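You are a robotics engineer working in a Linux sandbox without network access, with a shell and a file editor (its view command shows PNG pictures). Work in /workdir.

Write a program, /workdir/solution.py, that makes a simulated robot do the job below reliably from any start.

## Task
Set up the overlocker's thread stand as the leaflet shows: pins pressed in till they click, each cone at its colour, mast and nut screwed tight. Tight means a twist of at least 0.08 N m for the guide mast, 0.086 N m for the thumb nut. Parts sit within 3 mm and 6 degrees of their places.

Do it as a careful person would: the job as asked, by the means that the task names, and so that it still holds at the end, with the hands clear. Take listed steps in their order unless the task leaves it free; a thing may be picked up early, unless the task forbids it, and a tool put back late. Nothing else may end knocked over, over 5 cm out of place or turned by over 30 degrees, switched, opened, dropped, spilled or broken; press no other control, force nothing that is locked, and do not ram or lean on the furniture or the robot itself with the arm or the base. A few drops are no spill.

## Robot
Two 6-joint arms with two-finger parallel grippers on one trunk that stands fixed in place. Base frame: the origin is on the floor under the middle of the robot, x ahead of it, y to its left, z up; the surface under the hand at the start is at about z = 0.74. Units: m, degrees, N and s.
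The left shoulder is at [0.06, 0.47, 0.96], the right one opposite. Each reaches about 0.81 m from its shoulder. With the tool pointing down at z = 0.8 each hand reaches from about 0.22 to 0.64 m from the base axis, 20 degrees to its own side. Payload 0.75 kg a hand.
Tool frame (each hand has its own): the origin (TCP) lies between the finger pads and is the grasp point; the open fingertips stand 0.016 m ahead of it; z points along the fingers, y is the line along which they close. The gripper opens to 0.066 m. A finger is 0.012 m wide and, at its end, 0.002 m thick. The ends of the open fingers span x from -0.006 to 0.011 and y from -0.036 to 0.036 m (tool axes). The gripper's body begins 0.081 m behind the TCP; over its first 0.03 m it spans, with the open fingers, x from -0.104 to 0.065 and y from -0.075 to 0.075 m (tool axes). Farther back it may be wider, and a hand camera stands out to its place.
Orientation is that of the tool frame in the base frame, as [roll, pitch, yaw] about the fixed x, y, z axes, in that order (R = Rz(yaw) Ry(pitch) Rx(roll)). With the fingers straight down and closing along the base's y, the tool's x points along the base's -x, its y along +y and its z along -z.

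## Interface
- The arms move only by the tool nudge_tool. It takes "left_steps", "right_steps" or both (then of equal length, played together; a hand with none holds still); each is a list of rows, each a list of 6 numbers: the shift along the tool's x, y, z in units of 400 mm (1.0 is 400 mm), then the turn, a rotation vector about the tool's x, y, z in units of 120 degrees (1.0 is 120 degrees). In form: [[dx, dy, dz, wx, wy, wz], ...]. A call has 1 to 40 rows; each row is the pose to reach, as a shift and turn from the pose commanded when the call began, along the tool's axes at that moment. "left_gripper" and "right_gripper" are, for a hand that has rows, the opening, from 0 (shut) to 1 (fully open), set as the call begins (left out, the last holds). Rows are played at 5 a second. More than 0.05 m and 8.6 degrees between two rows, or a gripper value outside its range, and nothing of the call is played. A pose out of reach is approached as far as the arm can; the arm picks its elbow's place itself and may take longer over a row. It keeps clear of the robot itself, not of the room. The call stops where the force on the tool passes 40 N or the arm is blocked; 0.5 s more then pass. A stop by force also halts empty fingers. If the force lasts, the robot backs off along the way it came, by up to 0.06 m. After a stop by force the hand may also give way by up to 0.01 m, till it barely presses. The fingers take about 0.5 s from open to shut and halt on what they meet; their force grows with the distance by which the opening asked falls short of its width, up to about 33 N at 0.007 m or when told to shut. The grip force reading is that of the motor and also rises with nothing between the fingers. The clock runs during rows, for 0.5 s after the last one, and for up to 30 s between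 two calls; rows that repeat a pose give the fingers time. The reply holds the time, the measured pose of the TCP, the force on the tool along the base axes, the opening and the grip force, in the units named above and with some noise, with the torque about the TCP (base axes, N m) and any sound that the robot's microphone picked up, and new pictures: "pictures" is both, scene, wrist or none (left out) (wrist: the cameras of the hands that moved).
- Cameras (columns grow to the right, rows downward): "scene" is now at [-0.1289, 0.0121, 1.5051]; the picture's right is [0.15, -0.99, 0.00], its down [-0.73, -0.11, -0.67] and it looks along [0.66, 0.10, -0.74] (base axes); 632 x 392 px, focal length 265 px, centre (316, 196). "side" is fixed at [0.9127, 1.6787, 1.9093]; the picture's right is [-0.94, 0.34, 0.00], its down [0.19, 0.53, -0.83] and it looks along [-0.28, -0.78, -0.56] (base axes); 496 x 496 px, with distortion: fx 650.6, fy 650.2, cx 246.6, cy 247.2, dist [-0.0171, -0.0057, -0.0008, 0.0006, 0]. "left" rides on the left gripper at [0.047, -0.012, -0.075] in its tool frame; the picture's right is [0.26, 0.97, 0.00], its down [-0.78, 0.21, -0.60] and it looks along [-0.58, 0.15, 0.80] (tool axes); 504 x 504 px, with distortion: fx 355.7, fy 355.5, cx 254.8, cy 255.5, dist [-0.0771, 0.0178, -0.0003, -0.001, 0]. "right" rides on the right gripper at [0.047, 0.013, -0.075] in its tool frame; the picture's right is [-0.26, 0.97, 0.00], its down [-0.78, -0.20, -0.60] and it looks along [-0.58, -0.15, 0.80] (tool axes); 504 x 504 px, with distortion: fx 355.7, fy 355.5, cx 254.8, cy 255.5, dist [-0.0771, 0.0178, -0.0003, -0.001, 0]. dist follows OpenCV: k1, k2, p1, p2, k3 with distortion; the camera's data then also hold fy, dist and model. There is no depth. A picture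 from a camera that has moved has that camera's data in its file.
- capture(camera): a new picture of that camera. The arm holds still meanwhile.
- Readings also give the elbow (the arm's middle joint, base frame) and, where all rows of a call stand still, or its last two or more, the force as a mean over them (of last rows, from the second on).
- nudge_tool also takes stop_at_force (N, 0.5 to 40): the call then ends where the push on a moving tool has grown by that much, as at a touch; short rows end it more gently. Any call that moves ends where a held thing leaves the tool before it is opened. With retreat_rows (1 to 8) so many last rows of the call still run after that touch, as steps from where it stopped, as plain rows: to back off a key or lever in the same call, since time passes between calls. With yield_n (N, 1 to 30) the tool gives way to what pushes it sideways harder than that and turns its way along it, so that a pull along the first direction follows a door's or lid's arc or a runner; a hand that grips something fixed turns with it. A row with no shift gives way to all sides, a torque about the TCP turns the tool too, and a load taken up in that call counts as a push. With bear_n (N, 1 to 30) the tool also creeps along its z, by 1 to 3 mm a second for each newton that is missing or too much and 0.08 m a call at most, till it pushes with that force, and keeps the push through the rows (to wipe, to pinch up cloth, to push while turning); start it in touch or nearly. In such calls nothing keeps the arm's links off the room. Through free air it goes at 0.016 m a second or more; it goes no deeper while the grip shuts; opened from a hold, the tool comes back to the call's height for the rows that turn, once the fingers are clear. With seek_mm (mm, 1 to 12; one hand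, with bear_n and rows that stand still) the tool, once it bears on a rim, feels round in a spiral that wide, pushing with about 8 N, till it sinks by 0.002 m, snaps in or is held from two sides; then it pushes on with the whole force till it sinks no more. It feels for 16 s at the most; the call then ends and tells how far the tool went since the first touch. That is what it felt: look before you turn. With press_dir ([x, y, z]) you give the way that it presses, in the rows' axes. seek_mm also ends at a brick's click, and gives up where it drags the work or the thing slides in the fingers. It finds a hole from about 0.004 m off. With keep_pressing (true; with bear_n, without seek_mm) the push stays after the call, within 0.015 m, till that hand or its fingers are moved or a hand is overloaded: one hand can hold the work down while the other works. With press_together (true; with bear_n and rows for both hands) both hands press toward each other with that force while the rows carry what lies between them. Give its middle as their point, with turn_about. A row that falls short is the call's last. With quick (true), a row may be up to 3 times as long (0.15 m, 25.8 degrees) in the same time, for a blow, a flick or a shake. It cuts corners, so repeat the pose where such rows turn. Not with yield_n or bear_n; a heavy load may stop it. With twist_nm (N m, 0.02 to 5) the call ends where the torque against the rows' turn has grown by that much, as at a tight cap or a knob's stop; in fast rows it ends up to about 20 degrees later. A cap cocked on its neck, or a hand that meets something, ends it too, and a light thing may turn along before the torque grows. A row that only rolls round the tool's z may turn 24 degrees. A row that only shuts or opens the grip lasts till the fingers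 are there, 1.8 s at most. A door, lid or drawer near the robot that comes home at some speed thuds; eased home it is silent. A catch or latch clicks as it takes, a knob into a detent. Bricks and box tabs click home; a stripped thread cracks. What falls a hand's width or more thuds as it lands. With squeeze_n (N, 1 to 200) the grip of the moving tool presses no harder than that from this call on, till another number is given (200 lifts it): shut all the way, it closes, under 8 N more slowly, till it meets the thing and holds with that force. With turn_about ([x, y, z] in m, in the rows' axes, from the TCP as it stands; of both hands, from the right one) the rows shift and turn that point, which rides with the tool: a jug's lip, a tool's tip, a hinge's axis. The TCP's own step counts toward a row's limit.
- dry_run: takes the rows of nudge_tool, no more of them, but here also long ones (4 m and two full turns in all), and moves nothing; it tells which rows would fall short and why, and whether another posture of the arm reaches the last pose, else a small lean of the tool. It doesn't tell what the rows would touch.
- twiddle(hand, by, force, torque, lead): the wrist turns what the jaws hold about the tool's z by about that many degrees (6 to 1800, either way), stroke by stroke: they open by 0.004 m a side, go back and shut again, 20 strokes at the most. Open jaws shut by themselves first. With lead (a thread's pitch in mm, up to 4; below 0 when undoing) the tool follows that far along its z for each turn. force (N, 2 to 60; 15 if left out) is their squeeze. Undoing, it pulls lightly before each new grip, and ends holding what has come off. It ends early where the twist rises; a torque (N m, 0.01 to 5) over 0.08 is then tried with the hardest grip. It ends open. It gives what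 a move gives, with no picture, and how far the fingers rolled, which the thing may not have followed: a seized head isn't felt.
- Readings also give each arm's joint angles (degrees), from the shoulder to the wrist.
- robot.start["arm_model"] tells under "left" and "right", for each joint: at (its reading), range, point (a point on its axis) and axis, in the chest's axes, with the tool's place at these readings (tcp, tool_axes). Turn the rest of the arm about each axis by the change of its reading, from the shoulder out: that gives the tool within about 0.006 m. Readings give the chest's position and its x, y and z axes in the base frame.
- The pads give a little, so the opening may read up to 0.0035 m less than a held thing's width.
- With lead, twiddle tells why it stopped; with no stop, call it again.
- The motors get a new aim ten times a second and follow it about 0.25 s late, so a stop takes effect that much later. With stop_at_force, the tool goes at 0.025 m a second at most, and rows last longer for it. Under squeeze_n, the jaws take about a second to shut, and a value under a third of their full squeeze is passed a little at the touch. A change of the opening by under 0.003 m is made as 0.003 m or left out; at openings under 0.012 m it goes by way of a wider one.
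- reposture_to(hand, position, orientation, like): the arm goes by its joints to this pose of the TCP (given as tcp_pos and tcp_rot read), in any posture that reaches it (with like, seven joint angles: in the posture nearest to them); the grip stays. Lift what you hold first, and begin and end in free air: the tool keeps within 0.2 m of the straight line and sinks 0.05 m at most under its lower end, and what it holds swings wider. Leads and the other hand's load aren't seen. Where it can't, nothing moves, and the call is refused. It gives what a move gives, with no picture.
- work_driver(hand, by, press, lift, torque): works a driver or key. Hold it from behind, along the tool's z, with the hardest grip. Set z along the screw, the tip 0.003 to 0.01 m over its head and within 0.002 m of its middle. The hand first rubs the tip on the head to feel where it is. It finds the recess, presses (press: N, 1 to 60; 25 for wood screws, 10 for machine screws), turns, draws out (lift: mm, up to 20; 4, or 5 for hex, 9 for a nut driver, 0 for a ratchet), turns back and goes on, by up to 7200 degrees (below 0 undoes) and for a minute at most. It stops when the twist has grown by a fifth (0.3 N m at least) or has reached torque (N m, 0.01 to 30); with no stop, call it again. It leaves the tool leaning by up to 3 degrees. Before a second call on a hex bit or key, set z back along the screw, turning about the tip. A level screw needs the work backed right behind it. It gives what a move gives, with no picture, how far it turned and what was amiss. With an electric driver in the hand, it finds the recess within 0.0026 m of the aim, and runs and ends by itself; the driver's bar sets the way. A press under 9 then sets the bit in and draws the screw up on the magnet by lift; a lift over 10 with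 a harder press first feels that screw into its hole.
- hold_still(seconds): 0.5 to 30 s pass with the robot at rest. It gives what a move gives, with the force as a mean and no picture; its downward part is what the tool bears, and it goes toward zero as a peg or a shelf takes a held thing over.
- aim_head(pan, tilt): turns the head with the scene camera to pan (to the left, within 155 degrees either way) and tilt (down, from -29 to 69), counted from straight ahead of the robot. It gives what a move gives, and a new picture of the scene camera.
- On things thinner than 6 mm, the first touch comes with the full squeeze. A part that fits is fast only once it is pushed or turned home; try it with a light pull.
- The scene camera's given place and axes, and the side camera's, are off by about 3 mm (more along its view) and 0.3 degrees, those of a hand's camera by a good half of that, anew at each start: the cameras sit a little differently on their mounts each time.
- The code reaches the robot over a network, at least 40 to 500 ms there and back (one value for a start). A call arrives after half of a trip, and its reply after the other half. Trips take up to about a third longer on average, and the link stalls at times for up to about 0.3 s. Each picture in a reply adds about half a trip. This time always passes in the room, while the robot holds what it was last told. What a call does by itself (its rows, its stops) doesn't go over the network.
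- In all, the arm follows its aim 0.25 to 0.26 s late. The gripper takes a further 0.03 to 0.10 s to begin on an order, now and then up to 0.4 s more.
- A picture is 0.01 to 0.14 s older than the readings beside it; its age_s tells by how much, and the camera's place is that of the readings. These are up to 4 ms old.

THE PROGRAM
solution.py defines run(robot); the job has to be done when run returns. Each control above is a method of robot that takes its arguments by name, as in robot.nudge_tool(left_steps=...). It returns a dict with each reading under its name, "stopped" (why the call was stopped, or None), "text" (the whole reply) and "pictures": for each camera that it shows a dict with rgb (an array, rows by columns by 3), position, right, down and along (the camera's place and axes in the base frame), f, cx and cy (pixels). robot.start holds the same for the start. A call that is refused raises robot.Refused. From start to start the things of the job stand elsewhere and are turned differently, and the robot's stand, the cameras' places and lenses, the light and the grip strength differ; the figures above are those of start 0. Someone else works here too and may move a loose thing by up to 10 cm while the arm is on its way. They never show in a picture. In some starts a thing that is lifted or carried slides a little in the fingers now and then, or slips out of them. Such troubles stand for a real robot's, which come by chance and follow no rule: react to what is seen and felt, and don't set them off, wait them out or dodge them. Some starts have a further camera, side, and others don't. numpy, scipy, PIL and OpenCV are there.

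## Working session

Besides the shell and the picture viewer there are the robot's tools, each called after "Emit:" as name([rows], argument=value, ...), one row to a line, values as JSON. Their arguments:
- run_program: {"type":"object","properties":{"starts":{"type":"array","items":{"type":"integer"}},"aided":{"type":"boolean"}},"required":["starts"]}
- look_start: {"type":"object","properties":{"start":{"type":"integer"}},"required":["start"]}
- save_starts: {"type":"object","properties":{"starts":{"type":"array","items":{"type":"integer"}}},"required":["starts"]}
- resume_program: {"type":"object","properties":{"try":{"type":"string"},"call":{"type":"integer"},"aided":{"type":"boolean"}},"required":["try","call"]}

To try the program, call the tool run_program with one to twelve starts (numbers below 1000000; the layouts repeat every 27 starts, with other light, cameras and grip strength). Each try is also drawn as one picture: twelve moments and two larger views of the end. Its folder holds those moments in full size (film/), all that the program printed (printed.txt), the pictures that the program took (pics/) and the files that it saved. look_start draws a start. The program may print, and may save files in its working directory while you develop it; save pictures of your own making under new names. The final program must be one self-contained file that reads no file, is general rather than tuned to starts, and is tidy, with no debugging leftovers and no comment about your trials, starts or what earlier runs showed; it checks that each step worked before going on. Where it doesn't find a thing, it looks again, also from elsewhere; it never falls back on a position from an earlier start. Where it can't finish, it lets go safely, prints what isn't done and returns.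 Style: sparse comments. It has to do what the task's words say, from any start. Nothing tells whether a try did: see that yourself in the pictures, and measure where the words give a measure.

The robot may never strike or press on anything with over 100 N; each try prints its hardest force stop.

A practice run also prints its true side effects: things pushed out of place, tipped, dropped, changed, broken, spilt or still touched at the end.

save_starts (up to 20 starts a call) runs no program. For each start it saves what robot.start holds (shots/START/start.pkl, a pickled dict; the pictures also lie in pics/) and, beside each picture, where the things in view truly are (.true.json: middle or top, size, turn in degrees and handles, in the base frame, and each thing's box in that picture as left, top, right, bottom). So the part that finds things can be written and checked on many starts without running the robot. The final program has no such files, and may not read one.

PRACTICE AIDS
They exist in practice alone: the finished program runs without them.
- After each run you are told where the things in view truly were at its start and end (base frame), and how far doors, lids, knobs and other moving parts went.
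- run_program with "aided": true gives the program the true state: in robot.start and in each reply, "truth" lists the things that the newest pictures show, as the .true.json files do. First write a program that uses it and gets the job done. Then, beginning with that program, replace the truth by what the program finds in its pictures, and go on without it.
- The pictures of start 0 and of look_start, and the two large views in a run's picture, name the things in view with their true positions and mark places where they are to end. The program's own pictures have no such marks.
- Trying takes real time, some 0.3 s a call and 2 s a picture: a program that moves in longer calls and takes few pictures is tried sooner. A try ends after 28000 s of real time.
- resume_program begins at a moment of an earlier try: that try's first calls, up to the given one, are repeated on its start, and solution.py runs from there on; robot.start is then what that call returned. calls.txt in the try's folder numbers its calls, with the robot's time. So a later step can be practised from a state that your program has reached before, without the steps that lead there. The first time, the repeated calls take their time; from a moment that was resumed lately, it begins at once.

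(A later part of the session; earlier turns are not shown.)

```bash
cd /workdir && cat src/g_hands.py src/h_room.py
```

```text
# ---------------------------------------------------------------- moving

class Hands:
    """Plays motions and keeps the arms' state up to date."""

    def __init__(self, robot):
        self.robot = robot
        self.left, self.right = self.arms = [Arm(name, robot.start) for name in ("left", "right")]
        self.reply, self.snaps, self.parts = robot.start, 0, []

    def other(self, arm):
        return self.left if arm is self.right else self.right

    def take(self, reply):
        self.reply = reply
        self.snaps += "snap" in reply["text"]
        for arm in self.arms:
            arm.read(reply)
            if arm.held:
                arm.held.pose = arm.pose() @ arm.hold

    def send(self, poses, **options):
        """Plays rows to the given commanded poses. Returns whether the call was stopped or fell short."""
        self.take(self.robot.nudge_tool(**{arm.name + "_steps": arm.steps(p) for arm, p in poses.items()}, **options))
        stopped = bool(self.reply["stopped"]) or "out of reach" in self.reply["text"]
        for arm, p in poses.items():
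            arm.aim = p[-1]
            if stopped:
                arm.lose_aim()
        if "left the tool" in self.reply["text"] and any(arm.held for arm in poses):
            self.take(self.robot.hold_still(seconds=1.5))
        for arm in self.arms:
            if arm.held and arm.opening < 0.45 * HANDLING[arm.held.kind].width:
                part, arm.held = arm.held, None
                self.parts.remove(part)
                raise Trouble(f"the {part} has slipped out of the fingers")
        return stopped

    def play(self, commands, **options):
        """Sends joint commands, a list for each arm. Returns whether it stopped early."""
        poses = {arm: arm.rows(c) for arm, c in commands.items()}
        n = max(map(len, poses.values()))
        poses = {arm: p + p[-1:] * (n - len(p)) for arm, p in poses.items()}
        return any(self.send({arm: p[k:k + 40] for arm, p in poses.items()}, **options) for k in range(0, n, 40))

    def follow(self, paths, learn=True, rest=3, **options):
        """Runs joint paths with sag and friction allowed for."""
        led = {arm: arm.lead(path) for arm, path in paths.items()}
        stopped = self.play({arm: c + c[-1:] * rest for arm, (c, _) in led.items()}, **options)
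        if learn and not stopped:
            for arm, path in paths.items():
                arm.learn(path[-1], led[arm][1])
        return stopped

    def shift(self, arm, by, rows=2):
        """Moves the commanded pose without turning it."""
        if self.send({arm: [arm.aim.moved(by)] * rows}):
            raise Trouble("the hand was stopped")

    def creep(self, arm, point, goal, way, beyond=0.0):
        """Leads a point of the tool along a way to the goal, in short steps that each undo the drift of the last.

        It then goes on for the distance beyond without steering. Returns how far the point is past the goal."""
        waist = -arm.side * arm.way[0]
        sent = led = (arm.pose()(point) - goal) @ way
        while True:
            miss = goal - arm.pose()(point)
            ahead = miss @ way
            note("      creep", miss * 1e3, round(led * 1e3, 1))  #D
            if ahead + beyond < 0.0007 or led > beyond + 0.0025 or sent + ahead > 0.009:
                return -ahead
            step = min(ahead + beyond + 0.0003, 0.002)
            by, drift = way * step, miss - way * ahead
            if ahead > 0.0007 or not beyond:
                by += 0.6 * drift
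                across = rz(arm.heading(goal))[:, 1]
                if by @ across * waist < -0.0002:
                    waist = -waist
                    by += across * waist * 0.0015
            self.shift(arm, by * min(1, 0.02 / norm(by)))
            sent, led = sent + step, step + (-ahead if ahead > 0.003 else led)

    def grip(self, arm, width, wait=4, **options):
        self.send({arm: [arm.aim] * wait}, **{arm.name + "_gripper": min(width / OPEN, 1.0)}, **options)

    def look(self, arm):
        return View(self.robot.capture(camera=arm.name)["pictures"][arm.name], arm)

    def regain_aim(self, arm, q):
        """Goes to the joint angles by an absolute command, so that the commanded pose is known again."""
        pose = arm.chain(q)[0]
        self.take(self.robot.reposture_to(hand=arm.name, position=pose.p.tolist(), like=np.insert(q / RAD, 2, 0).tolist(),
                                          orientation=Rotation.from_matrix(pose.R).as_euler("xyz", degrees=True).tolist()))
        arm.aim, arm.unsure = pose, False
        arm.bias[0] = 0


# ---------------------------------------------------------------- knowing the table

SURVEY = np.array([[-19, -40, 115, 2, 86, -101], [-10, -39, 105, 1, 99, -99], [-6, -7, 97, 6, 108, -30],
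                   [34, 9, 70, 15, 110, 19], [47, 13, 74, -13, 86, 62], [66, -23, 94, -7, 80, 114]]) * RAD
HOME = np.array([10, -35, 110, 0, 90, 0]) * RAD
KIT = [("mast", None, 1), ("pin", None, 4), ("holder", None, 4), *[("cone", c, 1) for c in COLOURS], ("guide", None, 1), ("nut", None, 1)]
STANDING = ("holder", "cone", "nut")
RADIUS = {kind: max(r for _, r in profile) for kind, profile in PROFILES.items()}


def depth_in(mask):
    return cv2.distanceTransform(mask.astype(np.uint8), cv2.DIST_L2, 5) * CELL


def off_base(pose, points):
    """Distance of points from the outline of the base at the pose."""
    return norm(np.maximum(np.abs(pose.inv()(points)[..., :2]) - [0.15, 0.06], 0))


class Room(Hands):
    """Knows where everything is, and moves the hands among it."""

    def __init__(self, robot):
        super().__init__(robot)
        self.base = None
        self.fixed, self.clear = np.array([[0, 0, 0, 0.01]]), None
        self.rng = np.random.default_rng(1)

    def free_arms(self):
        return [arm for arm in self.arms if arm.held is None]

    def loose(self, kind=None, colour=None):
        return [p for p in self.parts if p.seat is None and kind in (None, p.kind) and colour in (None, p.colour)]

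    def seated(self, kind):
        return {p.slot: p for p in self.parts if p.seat is not None and p.kind == kind}

    def set_base(self, pose):
        self.base.pose = pose
        for part in self.parts:
            if part.seat is not None:
                part.pose = pose @ part.seat

    def balls(self, *without):
        return np.vstack([self.fixed] + [p.balls() for p in [self.base, *self.parts] if p is not None and p not in without])

    def other_balls(self, arm):
        other = self.other(arm)
        return arm_balls(other, other.q)

    def space(self, arm, touch=(), without=(), alone=False):
        balls = self.balls(arm.held, *touch, *without)
        if not alone:
            balls = np.vstack([balls, self.other_balls(arm)])
        return Space(arm, balls, np.vstack([np.zeros((0, 4))] + [p.balls() for p in touch]))

    def move(self, arm, goal, opening=None, touch=()):
        """Goes round everything to a tool pose."""
        load, arm.drift = None if arm.held is None else arm.held.balls(arm.hold), None
        path = self.space(arm, touch).route(goal, max(arm.opening, opening or 0), load)
        if self.follow({arm: path}, **({} if opening is None else {arm.name + "_gripper": opening / OPEN})):
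            raise Trouble("the arm was stopped on its way")

    def go_home(self, arm):
        if arm.held is None and np.abs(arm.q - HOME).max() > 5 * RAD:
            self.move(arm, arm.pose(HOME))

    def line(self, arm, goal, step=0.012, **options):
        path = arm.line(goal, step)
        if path is None:
            raise Trouble("a place is out of reach")
        return self.follow({arm: path}, **options)

    def look_from(self, postures):
        """Pictures from postures high over the table, each arm on its own side."""
        views = []
        for joints in zip(*postures.values()):
            paths = {arm: self.space(arm, alone=len(postures) == 2).route(arm.pose(q), arm.opening) for arm, q in zip(postures, joints)}
            if len(paths) == 2 and crossing(paths):
                for arm, q in zip(postures, joints):
                    self.move(arm, arm.pose(q))
            elif self.follow(paths):
                raise Trouble("the arm was stopped on its way")
            views += [self.look(arm) for arm in postures]
        return views

    def postures_over(self, arm, point, n):
        """High postures that look at the point, as unlike each other as calibration wants them."""
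        options = []
        for _ in range(3000):
            x, y, heading, tilt, distance, roll = self.rng.uniform([-0.03, -0.03, -0.7, -0.2, 0.3, -1.6], [0.03, 0.03, 0.7, 0.95, 0.55, 1.6])
            pose = arm.aimed(point + [x, y, 0.02], arm.heading(point) + heading, tilt, distance, roll)
            q, hand = arm.solve(pose), pose(HAND_BALLS[:, :3])
            if q is not None and strain(q) < 6 and abs(q[5]) < 2.2 and 1.03 < pose.p[2] < 1.16 and hand[:, 2].min() > 1.05 \
                    and min(pose.p[1] * arm.side, (hand[:, 1] * arm.side).min()) > 0.07:
                options.append((q, arm.camera_jacobian(q) / np.repeat([0.0005, 0.0015], 3)[:, None]))
            if len(options) > 120:
                break
        doubt, chosen = np.diag(CAL_SPREAD ** 2), []
        for _ in range(n if options else 0):
            q, J = max(options, key=lambda option: np.linalg.slogdet(np.eye(6) + option[1] @ doubt @ option[1].T)[1])
            doubt = np.linalg.inv(np.linalg.inv(doubt) + J.T @ J)
            chosen.append(q)
        return sorted(chosen, key=lambda q: abs(q[5] - arm.q[5])) or [HOME] * n

    def rise(self):
        for arm in sorted(self.free_arms(), key=lambda arm: -arm.pose().p[2]):
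            self.go_home(arm)
            if arm.opening < OPEN - 0.002:
                self.grip(arm, OPEN, 1)

    def sight(self, views):
        """Calibrates the arms on the base. Returns its pose, and how often the less lucky hand has seen it."""
        pose, fits = None, []
        for _ in range(2):
            fits = [(view, pose and sight_base(view, pose) or sight_base(view)) for view in views]
            fits = [(view, fit) for view, fit in fits if fit]
            if fits:
                pose = calibrate(self.arms, [(view, view.pose.inv() @ fit.pose, fit.info) for view, fit in fits],
                                 pose or flat(*fits[0][1].pose.p[:2], fits[0][1].pose.yaw))
                for view in views:
                    view.update()
        note("sight", "".join(v.arm.name[0] for v, _ in fits), pose and (pose.p * 1e3, pose.yaw / RAD))  #D
        return pose, min(sum(view.arm is arm for view, _ in fits) for arm in self.arms)

    def first_look(self):
        for arm in self.arms:
            self.regain_aim(arm, SURVEY[0])
        views = [self.look(arm) for arm in self.arms] + self.look_from({arm: SURVEY[1:] for arm in self.arms})
        for arm in self.arms:
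            arm.wood = np.median(np.vstack([tint_of(table_tones(view)) for view in views if view.arm is arm]), 0)
        pose = self.sight(views)[0]
        for _ in range(4):
            point = pose.p if pose else np.r_[self.rng.uniform([0.35, -0.12], [0.55, 0.12]), TABLE]
            views += self.look_from({arm: self.postures_over(arm, point, 4) for arm in self.arms})
            pose, count = self.sight(views)
            if count >= 4:
                self.base = Part("base", pose)
                self.take_stock(views)
                return self.map_table(views)
        raise Trouble("the base is not to be seen")

    def unhidden(self, part):
        """The part's model without the edges that other things hide."""
        balls = placed(part.pose.inv(), self.balls(part, *[arm.held for arm in self.arms]))

        def model(eye):
            kind, edges = part.model(eye)
            return kind, edges[~hidden(eye, edges[:, :3], balls)]
        return model

    def sitting(self, part, views):
        """The fit of a part on its seat, where it may not be quite home; None if it isn't there."""
        views = [view for view in views if shown(view, part.balls()[:, :3]).mean() > 0.25]
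        views, model = sorted(views, key=lambda view: norm(view.pose.p - part.pose.p))[:4], self.unhidden(part)
        if not views:
            return None
        changes = lattice((Z, 0.01, 0.002), (ROLL, 0.045, 0.015), (PITCH, 0.045, 0.015)) + Z * 0.004
        fit = Fit(model, views, search(model, views, part.pose, changes)[0], np.r_[0.002, 0.002, 0.003, [0.03] * 3], (4, 2.5))
        miss = part.pose.to(fit.pose)
        note("  sits", part, fit.count, round(fit.share, 2), miss[:3] * 1e3, miss[3:] / RAD, against(self, part, fit.pose))  #D
        keep(self, "sits", part, views, fit)  #D
        return fit if fit.count > 12 and fit.share > 0.4 and norm(miss[:2]) < 0.005 else None

    def find_base(self, views=()):
        """Finds the base again, with all that is on it. Returns the views."""
        self.rise()
        views = list(views)
        for n in (1 if views else 2, 2, 3):
            views += self.look_from({arm: self.postures_over(arm, self.base.pose.p, n) for arm in self.free_arms()})
            near = sorted(views, key=lambda view: -shown(view, self.base.pose(BASE_RIM[:, :3])).mean() + norm(view.pose.p - self.base.pose.p))[:4]
            guesses = [self.base.pose] + [g for g in base_guesses(views) if abs(wrap(g.yaw - self.base.pose.yaw)) < np.pi / 2]
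            model, spread = self.unhidden(self.base), np.array([0.03, 0.03, 0, 0, 0, 0.2])
            fit = max((Fit(model, near, guess, spread, (16, 8, 4, 2.5)) for guess in guesses), key=lambda fit: fit.count)
            note("  base found", fit.count, round(fit.share, 2), self.base.pose.to(fit.pose)[[0, 1, 5]] * [1e3, 1e3, 1 / RAD])  #D
            if fit.count > 80 and fit.share > 0.4:
                self.set_base(fit.pose)
                return views
        raise Trouble("the base is not to be seen")

    def look_round(self):
        """Finds everything anew."""
        self.rise()
        self.take_stock(self.find_base(self.look_from({arm: SURVEY for arm in self.free_arms()})))

    def take_stock(self, views):
        self.parts = [p for p in self.parts if p.seat is not None or any(p is arm.held for arm in self.arms)]
        for kind, colour, n in KIT:
            found = []
            for score, pose in candidates(views, kind, colour, n + 4):
                part = Part(kind, pose, colour)
                fit = locate(part, views, 0.008)
                if fit and score + fit.share > (1.4 if kind == "guide" else 0.9):
                    part.pose = fit.pose
                    found.append((score + fit.share, part))
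            for _, part in sorted(found, key=lambda f: -f[0]):
                alike = [p for p in self.parts if p.kind == kind or kind == "pin" and p.kind == "mast"]
                if sum((p.kind, p.colour) == (kind, colour) for p in self.parts) < n \
                        and all(norm((p.pose.p - part.pose.p)[:2]) > 0.025 for p in alike):
                    self.parts.append(part)
        note("stock", [(str(p), (p.pose.p[:2] * 1e3).round().tolist()) for p in self.loose()])  #D

    def map_table(self, views):
        """Works out where the table is clear, and what else stands on it."""
        taken, wooden = off_base(self.base.pose, GRID) < 0.028, np.zeros(GRID.shape[:2], bool)
        for part in self.loose():
            away = norm((GRID - part.pose.p)[..., :2])
            if part.kind in STANDING:
                taken |= away < RADIUS[part.kind] + (0.03 if part.kind == "cone" else 0.02)
            else:
                wooden |= away < (0.22 if part.kind == "guide" else 0.06)
        table = cv2.medianBlur((taken | (level_map(views, "wood", 0)[0] > 0.2)).astype(np.uint8), 5) > 0
        self.clear = table & (taken | ~wooden | (cv2.blur(level_map(views, "busy", 0.006)[0], (2, 2)) < 0.3))
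        beyond = cv2.morphologyEx((~table & (GRID[..., 0] > 0.5) & (abs(GRID[..., 1]) < 0.55)).astype(np.uint8), cv2.MORPH_OPEN, np.ones((9, 9)))
        depth, cells = depth_in(beyond)[::5, ::8], GRID[::5, ::8]
        near = (depth > 0.008) & (depth < 0.12)
        fixed = [np.c_[cells[near] + (TABLE + 3 * (depth[near, None] - 0.014)) * UP, np.full(near.sum(), 0.022)]]
        for part in self.loose("mast") + self.loose("pin"):
            ring = circle(part.pose.p * [1, 1, 0] + UP * (TABLE + 0.014), 0.022, 8)[:, :3]
            fixed.append(np.c_[ring, np.full(8, 0.014)])
            self.clear &= norm((GRID - part.pose.p)[..., :2]) > 0.03
        self.fixed = np.vstack(fixed)

    def base_in_place(self, view):
        fit = Fit(base_model, [view], self.base.pose, np.array([0.003, 0.003, 0.001, 0.002, 0.002, 0.02]), (8, 4, 2.5))
        note("  base", fit.count, round(fit.share, 2), self.base.pose.to(fit.pose) * 1e3)  #D
        return fit.count > 12 and fit.share > 0.4

    def spots(self, part, yaw, keep_off=False):
        """Points of the table with room for a part, and how much room is left round it there."""
        free = self.clear & (off_base(self.base.pose, GRID) > 0) & np.logical_not(keep_off)
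        for other in self.loose():
            if other is not part and other.kind in STANDING:
                free &= norm((GRID - other.pose.p)[..., :2]) > RADIUS[other.kind]
        depth, points = depth_in(np.pad(free, 1))[1:-1, 1:-1], GRID[::3, ::3][free[::3, ::3]] + UP * TABLE
        room = np.min([depth[cell_of(points + ball[:3])] - ball[3] for ball in part.balls(Pose(R=rz(yaw))) if ball[2] < 0.01], 0)
        return points[room > 0.01], room[room > 0.01]

    def plan_shift(self):
        """The best pull of the base toward easy reach: the poses on the way, and the parts that stand there."""
        depth, standing = depth_in(np.pad(self.clear, 1))[1:-1, 1:-1], [p for p in self.loose() if p.kind in STANDING]
        places, radii = np.array([p.pose.p for p in standing]), np.array([RADIUS[p.kind] for p in standing])
        best = remoteness(self.base.pose, self.arms), [], []
        for shift in lattice((X, 0.26, 0.008), (Y, 0.2, 0.008))[:, :3]:
            effort = min(pull_cost(arm, self.base.pose(STUD), shift) for arm in self.arms)
            poses = dragged(self.base.pose, shift) if effort < best[0] else [self.base.pose]
            cost = 0.5 + remoteness(poses[-1], self.arms) + 8 * norm(shift) + 0.5 * effort
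            if cost < best[0]:
                margin = 0.006 + 0.05 * norm(shift)
                room = min(depth[cell_of(pose(BASE_RIM[:, :3]))].min() for pose in poses[2:] or poses)
                gaps = np.min([off_base(pose, places) for pose in poses[2:] or poses], 0) - radii
                cost += (gaps < margin).sum() * 0.7 + (max(margin - room, 0) / 0.006) ** 2 + (np.inf if room == 0 else 0)
                best = min(best, (cost, poses, [p for p, gap in zip(standing, gaps) if gap < margin]), key=first)
        return best[1:]


def pull_cost(arm, stud, shift):
    """An arm can only draw the base in, more or less toward its shoulder."""
    slant = np.arccos(-0.999 * unit(shift) @ rz(arm.heading(stud + shift))[:, 0]) / RAD
    return (slant / 45) ** 4 if slant < 66 and norm((stud - arm.shoulder)[:2]) < 0.715 else np.inf


def dragged(pose, shift, steps=8):
    """The poses that the base passes through when it is pulled by its stud."""
    poses, stud = [], STUD * [1, 1, 0]
    for _ in range(steps):
        arm = pose.R @ stud
        R = rz(cross(arm, shift / steps)[2] / 0.023) @ pose.R
        poses.append(pose := Pose(pose(stud) + shift / steps - R @ stud, R))
    return poses


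def remoteness(pose, arms):
    """The cost of the base's place: the left arm has to reach the holes, and either arm the stud from above."""
    stud, holes = pose(STUD)[:2], pose(HOLES)[:, :2]
    left, right = (arm.shoulder[:2] for arm in arms)
    behind = (unit(holes - stud) * unit(holes - left)).sum(1) > 0.7
    over = [(min(norm(stud - left), norm(stud - right)) - 0.485) / 0.018, (norm(stud - left) - 0.57) / 0.03,
            ((norm(holes - left) + 0.02 * behind).max() - 0.65) / 0.02]
    return (np.maximum(over, 0) ** 2).sum()
```

```bash
cd /workdir && cat src/i_handle.py
```

```text
# ---------------------------------------------------------------- picking and placing

class Handler(Room):
    """Picks parts up and sets them down."""

    def choose(self, part, target, arms=None):
        """The cheapest way to take a part to a target pose: cost, arm and grip."""
        how, best = HANDLING[part.kind], (np.inf, None, None)
        for arm in arms or self.arms:
            here, there = self.space(arm, touch=[part], alone=True), self.space(arm, without=[part], alone=True)
            for cost, grip in sorted(grips(part.kind), key=first):
                if cost < best[0]:
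                    extra, tool = best_turn(here, part.kind, grip, part.pose, how.lift)
                    if target and cost + extra < best[0]:
                        extra += best_turn(there, part.kind, grip, target, how.drop + 0.02)[0]
                    if cost + extra < best[0]:
                        best = cost + extra, arm, part.pose.inv() @ tool
        return best

    def post(self, arm, points, other=None, opening=OPEN, without=(), pitch=45 * RAD, distance=0.19):
        """Takes a hand to where its camera sees the points well. Returns whether there is such a place."""
        screens = np.vstack([self.balls(*without), self.other_balls(arm)])
        pose = self.space(arm).viewpoint(points, distance, opening, screens, other, pitch)
        if pose:
            self.move(arm, pose, opening)
        return bool(pose)

    def post_watcher(self, arm, point, across):
        """Lets the other hand watch a point that the arm works at, across the line from an eye. Returns that hand, or None."""
        near = [p for p in self.parts if p is arm.held or p.kind == "guide" or norm((p.pose.p - point)[:2]) < 0.012]
        points, watcher = point + np.outer([-0.005, 0.005, 0.015], UP), self.other(arm)
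        return watcher if self.post(watcher, points, across, OPEN, [self.base, *near], 30 * RAD) else None

    def pick(self, arm, part, grip):
        how, views = HANDLING[part.kind], []
        ready = grip.moved(-grip.axis * APPROACH)
        self.go_home(self.other(arm))
        if part.kind in ("mast", "pin", "guide"):
            points = part.pose(np.linspace(grip(PAD), grip(PAD) - UP * min(0.04, how.height), 3))
            if self.post(arm, points, (part.pose @ ready)(arm.mount.p), OPEN, [part], 35 * RAD):
                views.append(self.look(arm))
        self.move(arm, part.pose @ ready, how.opening)
        views.append(self.look(arm))
        fit = locate(part, views, 0.01)
        note("pick", part, arm.name, "tilt", round(np.arccos(-grip.axis[2] * 0.99999) / RAD), fit and (fit.count, round(fit.share, 2), part.pose.to(fit.pose)[:3] * 1e3, against(self, part, fit.pose)))  #D
        keep(self, "pick", part, views, fit)  #D
        if not fit or fit.share < 0.45:
            raise Trouble(f"the {part} is not where it was")
        part.pose = fit.pose
        tool = part.pose @ grip
        self.close_in(arm, tool)
        self.grip(arm, 0, 7, squeeze_n=how.squeeze)
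        note("  gripped", arm.opening, self.reply[arm.name + "_grasp_force"], (arm.pose()(PAD) - tool(PAD)) * 1e3)  #D
        if abs(arm.opening + 0.001 - how.width) > 0.004:
            self.release(arm, how.opening)
            raise Trouble(f"the {part} is not in the fingers")
        arm.held, arm.hold = part, arm.pose().inv() @ part.pose
        arm.hold.p[1] -= arm.hold(grip(PAD))[1]
        part.seat = None
        self.line(arm, arm.pose().moved(part.pose.axis * how.lift), 0.008)

    def close_in(self, arm, tool, point=PAD):
        for back in (0.022, 0.009):
            self.line(arm, tool.moved(-tool.axis * back), 0.008)
        if self.creep(arm, point, tool(point), tool.axis) < -0.004:
            self.line(arm, tool.moved(-tool.axis * APPROACH))
            raise Trouble("something is in the fingers' way")

    def release(self, arm, opening):
        arm.held = None
        self.grip(arm, opening, 3)
        tool = arm.pose()
        self.line(arm, tool.moved(-tool.axis * APPROACH))

    def glance(self, eye, arm, kind):
        """A hand's view of the arm's work, shifted so that it sees the seat for a kind of part in its known place."""
        view = self.look(eye)
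        if eye is not arm:
            side = np.sign(arm.pose().inv()(eye.camera().p)[1])
            view = view.without(arm.pose()((FINGER[:12] + [0, arm.opening / 2, 0]) * [1, side, 1]), 0.001)
        model = {"guide": mast_model, "nut": stud_model}.get(kind)
        pose = self.base.pose @ Pose(STUD) if model else self.base.pose
        clear = view.without(arm.held.balls()[:, :3], 0.004) if arm.held and kind != "guide" else view
        fit = Fit(model or self.unhidden(self.base), [clear], pose, np.r_[[0.0015] * 3, [0.001] * 3], (6, 3, 2.5))
        note("    anchor", view.arm.name, fit.count, round(fit.share, 2), (fit.pose.p - pose.p) * 1e3)  #D
        if fit.count > 12 and fit.share > 0.3:
            eye.drift = pose @ fit.pose.inv()
        if eye.drift:
            view.pose, view.anchored = eye.drift @ view.pose, True
        return view

    def peek(self, arm):
        """The hand steps aside to see past the part that it holds. Returns the views that it gets."""
        tool, space, load = arm.pose(), self.space(arm), arm.held.balls(arm.hold)
        sides = [tool.moved(tool.R @ [-0.012, y, 0] * [1, 1, 0] + UP * 0.005) for y in (-0.045, 0.045)]
        cost, side = min([(space.cost([side], arm.opening) + max(0.01 - space.gap(arm.solve(side), arm.opening, load), 0) * 1e3, side)
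                          for side in sides if arm.solve(side) is not None], key=first, default=(np.inf, None))
        note("  peek", round(cost, 1))  #D
        if cost > 20:
            return []
        self.line(arm, side)
        view = self.glance(arm, arm, arm.held.kind).without(arm.held.balls()[:, :3], 0.005)
        self.line(arm, tool)
        return [view]

    def look_both(self, arm, watcher, kind=None):
        return [self.glance(eye, arm, kind) for eye in (arm, watcher) if eye]

    def measure_hold(self, arm, views):
        """Finds how the held part lies in the fingers: it may have slid, or swung about their closing line."""
        part, tool = arm.held, arm.pose()
        pivot = tool.R[:, 1]
        swing, along = np.r_[cross(pivot, part.pose.p - tool(PAD)), pivot], np.r_[unit(cross(pivot, UP)), 0, 0, 0]
        step = 0.001 / max(HANDLING[part.kind].height, 0.04)
        changes = lattice((swing, 8 * step, step), (along, 0.003, 0.001), (Z, 0.008, 0.002), (np.r_[pivot, 0, 0, 0], 0.002, 0.001))
        fit = Fit(part.model, views, search(part.model, views, part.pose, changes)[0], np.r_[[0.003] * 3, [0.05] * 3], (4, 3, 2.5))
        note("  held", fit.count, round(fit.share, 2), part.pose.to(fit.pose)[:3] * 1e3, part.pose.to(fit.pose)[3:] / RAD, against(self, part, fit.pose))  #D
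        keep(self, "held", part, views, fit)  #D
        if fit.share > 0.35:
            part.pose, arm.hold = fit.pose, tool.inv() @ fit.pose
        return fit

    def measure_lean(self, arm, pin, views):
        """A pin has some play in its hole."""
        views = [view.without(arm.held.balls()[:, :3], 0.005) for view in views] + self.peek(arm)
        model, leans = pin.above(0.016), lattice((ROLL, 0.05, 0.008), (PITCH, 0.05, 0.008))
        upright = Pose(pin.pose.p, self.base.pose.R)
        fit = Fit(model, views, search(model, views, upright, leans)[0], np.r_[[0.0003] * 3, [0.03] * 3], (3, 2.5))
        note("  lean", fit.count, round(fit.share, 2), fit.doubt[3:5] / RAD, upright.to(fit.pose)[3:5] / RAD, against(self, pin, fit.pose))  #D
        keep(self, "lean", pin, views, fit)  #D
        if fit.count <= 12:
            raise Trouble("the pin is not to be seen")
        return fit.pose

    def bring(self, arm, target, height):
        """Carries the held part to a height over the target, and returns the target turned to suit the hand."""
        kind = arm.held.kind
        cost, tool = best_turn(self.space(arm, alone=True), kind, arm.hold.inv(), target, height)
        if cost == np.inf:
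            raise Trouble(f"the {arm.held} can't be brought to its place")
        self.move(arm, tool.moved(UP * height))
        return tool @ arm.hold

    def thread(self, arm, seat, pin=None):
        """Lowers the held part into or over its place, far enough to be guided by it.

        Returns the seat's pose and the hand that has watched."""
        part, kind, how = arm.held, arm.held.kind, HANDLING[arm.held.kind]
        target = self.bring(arm, self.base.pose @ seat, how.drop + 0.022)
        entry, tries = target.moved(UP * how.drop), 0
        watcher = self.post_watcher(arm, entry.p, arm.camera().p)

        def over(height):
            self.line(arm, entry.moved(UP * height) @ arm.hold.inv(), 0.008)

        for _ in range(8):
            views = self.look_both(arm, watcher, kind)
            if watcher and not any(view.anchored for view in views):
                raise Trouble(f"the place of the {part} is not where it was")
            self.measure_hold(arm, views)
            if part.pose.lean > 4 * RAD:
                over(0.022)
                continue
            if pin:
                entry.p = self.measure_lean(arm, pin, views)(UP * 0.09)
            elif kind == "guide" and not views[0].anchored:
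                self.peek(arm)
            over(0.01)
            views = self.look_both(arm, watcher, kind)
            blind = kind == "mast" or kind == "pin" and not shown(views[0], part.pose.p)
            if watcher and (blind or tries) and self.post_watcher(arm, entry.p, views[1].pose.p):
                views.append(self.glance(watcher, arm, kind))
                if blind and level(views[1].pose.p - entry.p) @ level(views[2].pose.p - entry.p) < 0.8:
                    del views[0]
            self.measure_hold(arm, views)
            if part.pose.lean < 2.5 * RAD:
                if self.enter(arm, watcher, entry.p + rz(2.4 * tries) @ [0.0013 * (tries > 1), 0, 0]):
                    return target, watcher
                tries += 1
            self.line(arm, arm.pose().moved(UP * (entry.p[2] + 0.022 - part.pose.p[2])), 0.008)
        raise Trouble(f"the {part} won't go into its place")

    def enter(self, arm, watcher, entry):
        """Feels whether the held part's foot gets past the entry, then looks that it has not just given way in the fingers."""
        part = arm.held
        depth = self.creep(arm, arm.hold.p, entry, -UP, 0.004)
        note("  try", (part.pose.p - entry) * 1e3, arm.force)  #D
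        if not 0.0027 < depth < 0.009:
            return False
        if part.kind in ("pin", "cone"):
            return True
        self.shift(arm, UP * (depth - min(HANDLING[part.kind].drop - 0.005, 0.009)), 3)
        self.measure_hold(arm, self.look_both(arm, watcher, part.kind))
        note("  in", (part.pose.p - entry) * 1e3, arm.force)  #D
        return entry[2] - part.pose.p[2] > 0.0035

    def lower(self, arm, target):
        """Lowers the held part to the target."""
        self.line(arm, arm.pose().moved(target.p + UP * 0.009 - arm.held.pose.p), 0.006, learn=False)
        self.creep(arm, arm.hold.p, target.p + UP * 0.001, -UP)
        note("  down", (arm.held.pose.p - target.p) * 1e3, arm.force)  #D

    def plan_aside(self, part, target, keep_off=False):
        """The best free spot on the table from which a part can be taken to the target: cost, arm, grip and spot."""
        home, best = part.pose, (np.inf, None, None, None)
        for yaw in target.yaw + np.array([0, -0.8, 0.8]) if part.kind == "guide" else [home.yaw]:
            points, room = self.spots(part, yaw, keep_off)
            rough = (np.maximum(0.04 - room, 0) / 0.012) ** 2
            for place in home.p, target.p:
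                shoulder = min((arm.shoulder for arm in self.arms), key=lambda shoulder: norm(shoulder - place))
                rough += (np.maximum(abs(norm((points - shoulder)[:, :2]) - 0.44) - 0.1, 0) / 0.06) ** 2
            for _ in range(20):
                if rough.min(initial=np.inf) < best[0]:
                    k = np.argmin(rough)
                    spot = Pose(points[k], rz(yaw))
                    cost, arm, grip = self.choose(part, spot)
                    part.pose = spot
                    cost += 0.5 * rough[k] + self.choose(part, target)[0]
                    part.pose, best = home, min(best, (cost, arm, grip, spot), key=first)
                    rough[norm(points - spot.p) < 0.04] = np.inf
        return best

    def set_aside(self, part, cost, arm, grip, spot):
        note("aside", part, round(cost, 1), arm and arm.name, spot and spot.p)  #D
        if cost == np.inf:
            raise Trouble(f"there is no free spot for the {part}")
        self.pick(arm, part, grip)
        self.put_down(arm, spot)

    def put_down(self, arm, spot):
        part = arm.held
        spot = self.bring(arm, spot, 0.025)
        self.measure_hold(arm, [self.look(arm)])
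        self.line(arm, spot.moved(UP * 0.008) @ arm.hold.inv(), 0.008)
        self.creep(arm, arm.hold.p, spot.p + UP * 0.001, -UP)
        self.release(arm, HANDLING[part.kind].opening)
        part.pose = flat(*part.pose.p[:2], part.pose.yaw)

    def drag(self, goal):
        """Pulls the base by its stud toward a point, if possible along the line on which the fingers close."""
        start, best = self.base.pose(STUD + UP * 0.008), (np.inf, None, None, None)
        shift = (goal - start) * [1, 1, 0]
        for arm in self.arms:
            space = self.space(arm, touch=[self.base], alone=True)
            for share, skew, tilt in product((1, 0.6, 0.3), range(-90, 91, 15), range(-30, 51, 5)):
                tool = Pose(start, tool_axes(arm.heading(start) + skew * RAD, tilt * RAD)) @ Pose(-PAD)
                cost = pull_cost(arm, start, shift * share) + (tilt / 35) ** 2 - 3 * (tool.R[:, 1] @ unit(shift)) ** 2 + 15 - 12 * share
                if cost < best[0]:
                    poses = [tool.moved(-tool.axis * APPROACH)] + [tool.moved(shift * share * k) for k in np.linspace(0, 1.05, 5)]
                    best = min(best, (cost + space.cost(poses, 0.03), arm, tool, shift * share), key=first)
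        cost, arm, tool, shift = best
        note("drag", round(cost, 1), arm and arm.name, shift, tool and round(np.arccos(-tool.axis[2] * 0.9999) / RAD))  #D
        if cost == np.inf:
            raise Trouble("the base's stud is out of reach")
        self.go_home(self.other(arm))
        self.move(arm, tool.moved(-tool.axis * APPROACH), 0.03)
        if not self.base_in_place(self.look(arm)):
            raise Trouble("the base is not where it was")
        self.close_in(arm, tool)
        self.grip(arm, 0, 6, squeeze_n=200)
        tool = arm.pose()
        self.haul(arm, shift)
        self.set_base(dragged(self.base.pose, (arm.pose().p - tool.p) * [1, 1, 0])[-1])
        self.relax(arm)
        self.release(arm, 0.03)

    def haul(self, arm, shift):
        """Draws the hand in steadily, with the soft waist led ahead as far as keeps the hand on its line."""
        tool, way, q = arm.pose(), unit(shift), arm.q
        across, n = cross(way, UP), int(norm(shift) / 0.009) + 1
        lead = -4.2 * RAD * arm.side * (way @ rz(arm.heading(tool.p))[:, 1])
        for shares in np.linspace(0, 1, 8 * n + 1)[1:].reshape(n, 8):
            path = [arm.solve(tool.moved((shift + 0.009 * way) * share - 0.004 * UP), q) for share in shares]
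            if any(q is None for q in path) or self.play({arm: [q - arm.lag(q, 0) + lead * np.eye(6)[0] for q in path]}):
                break
            q, off = path[-1], (arm.pose().p - tool.p) @ across
            note("    haul", round((arm.pose().p - tool.p) @ way * 1e3), round(off * 1e3), round(lead / RAD, 1), arm.force, arm.opening)  #D
            if abs(off) > 0.015 or arm.opening < 0.003:
                break
            lead = np.clip(lead + 1.2 * arm.side * off, -4.6 * RAD, 4.6 * RAD)

    def relax(self, arm):
        self.play({arm: [arm.q - arm.lag(arm.q, 0)] * 2})
```

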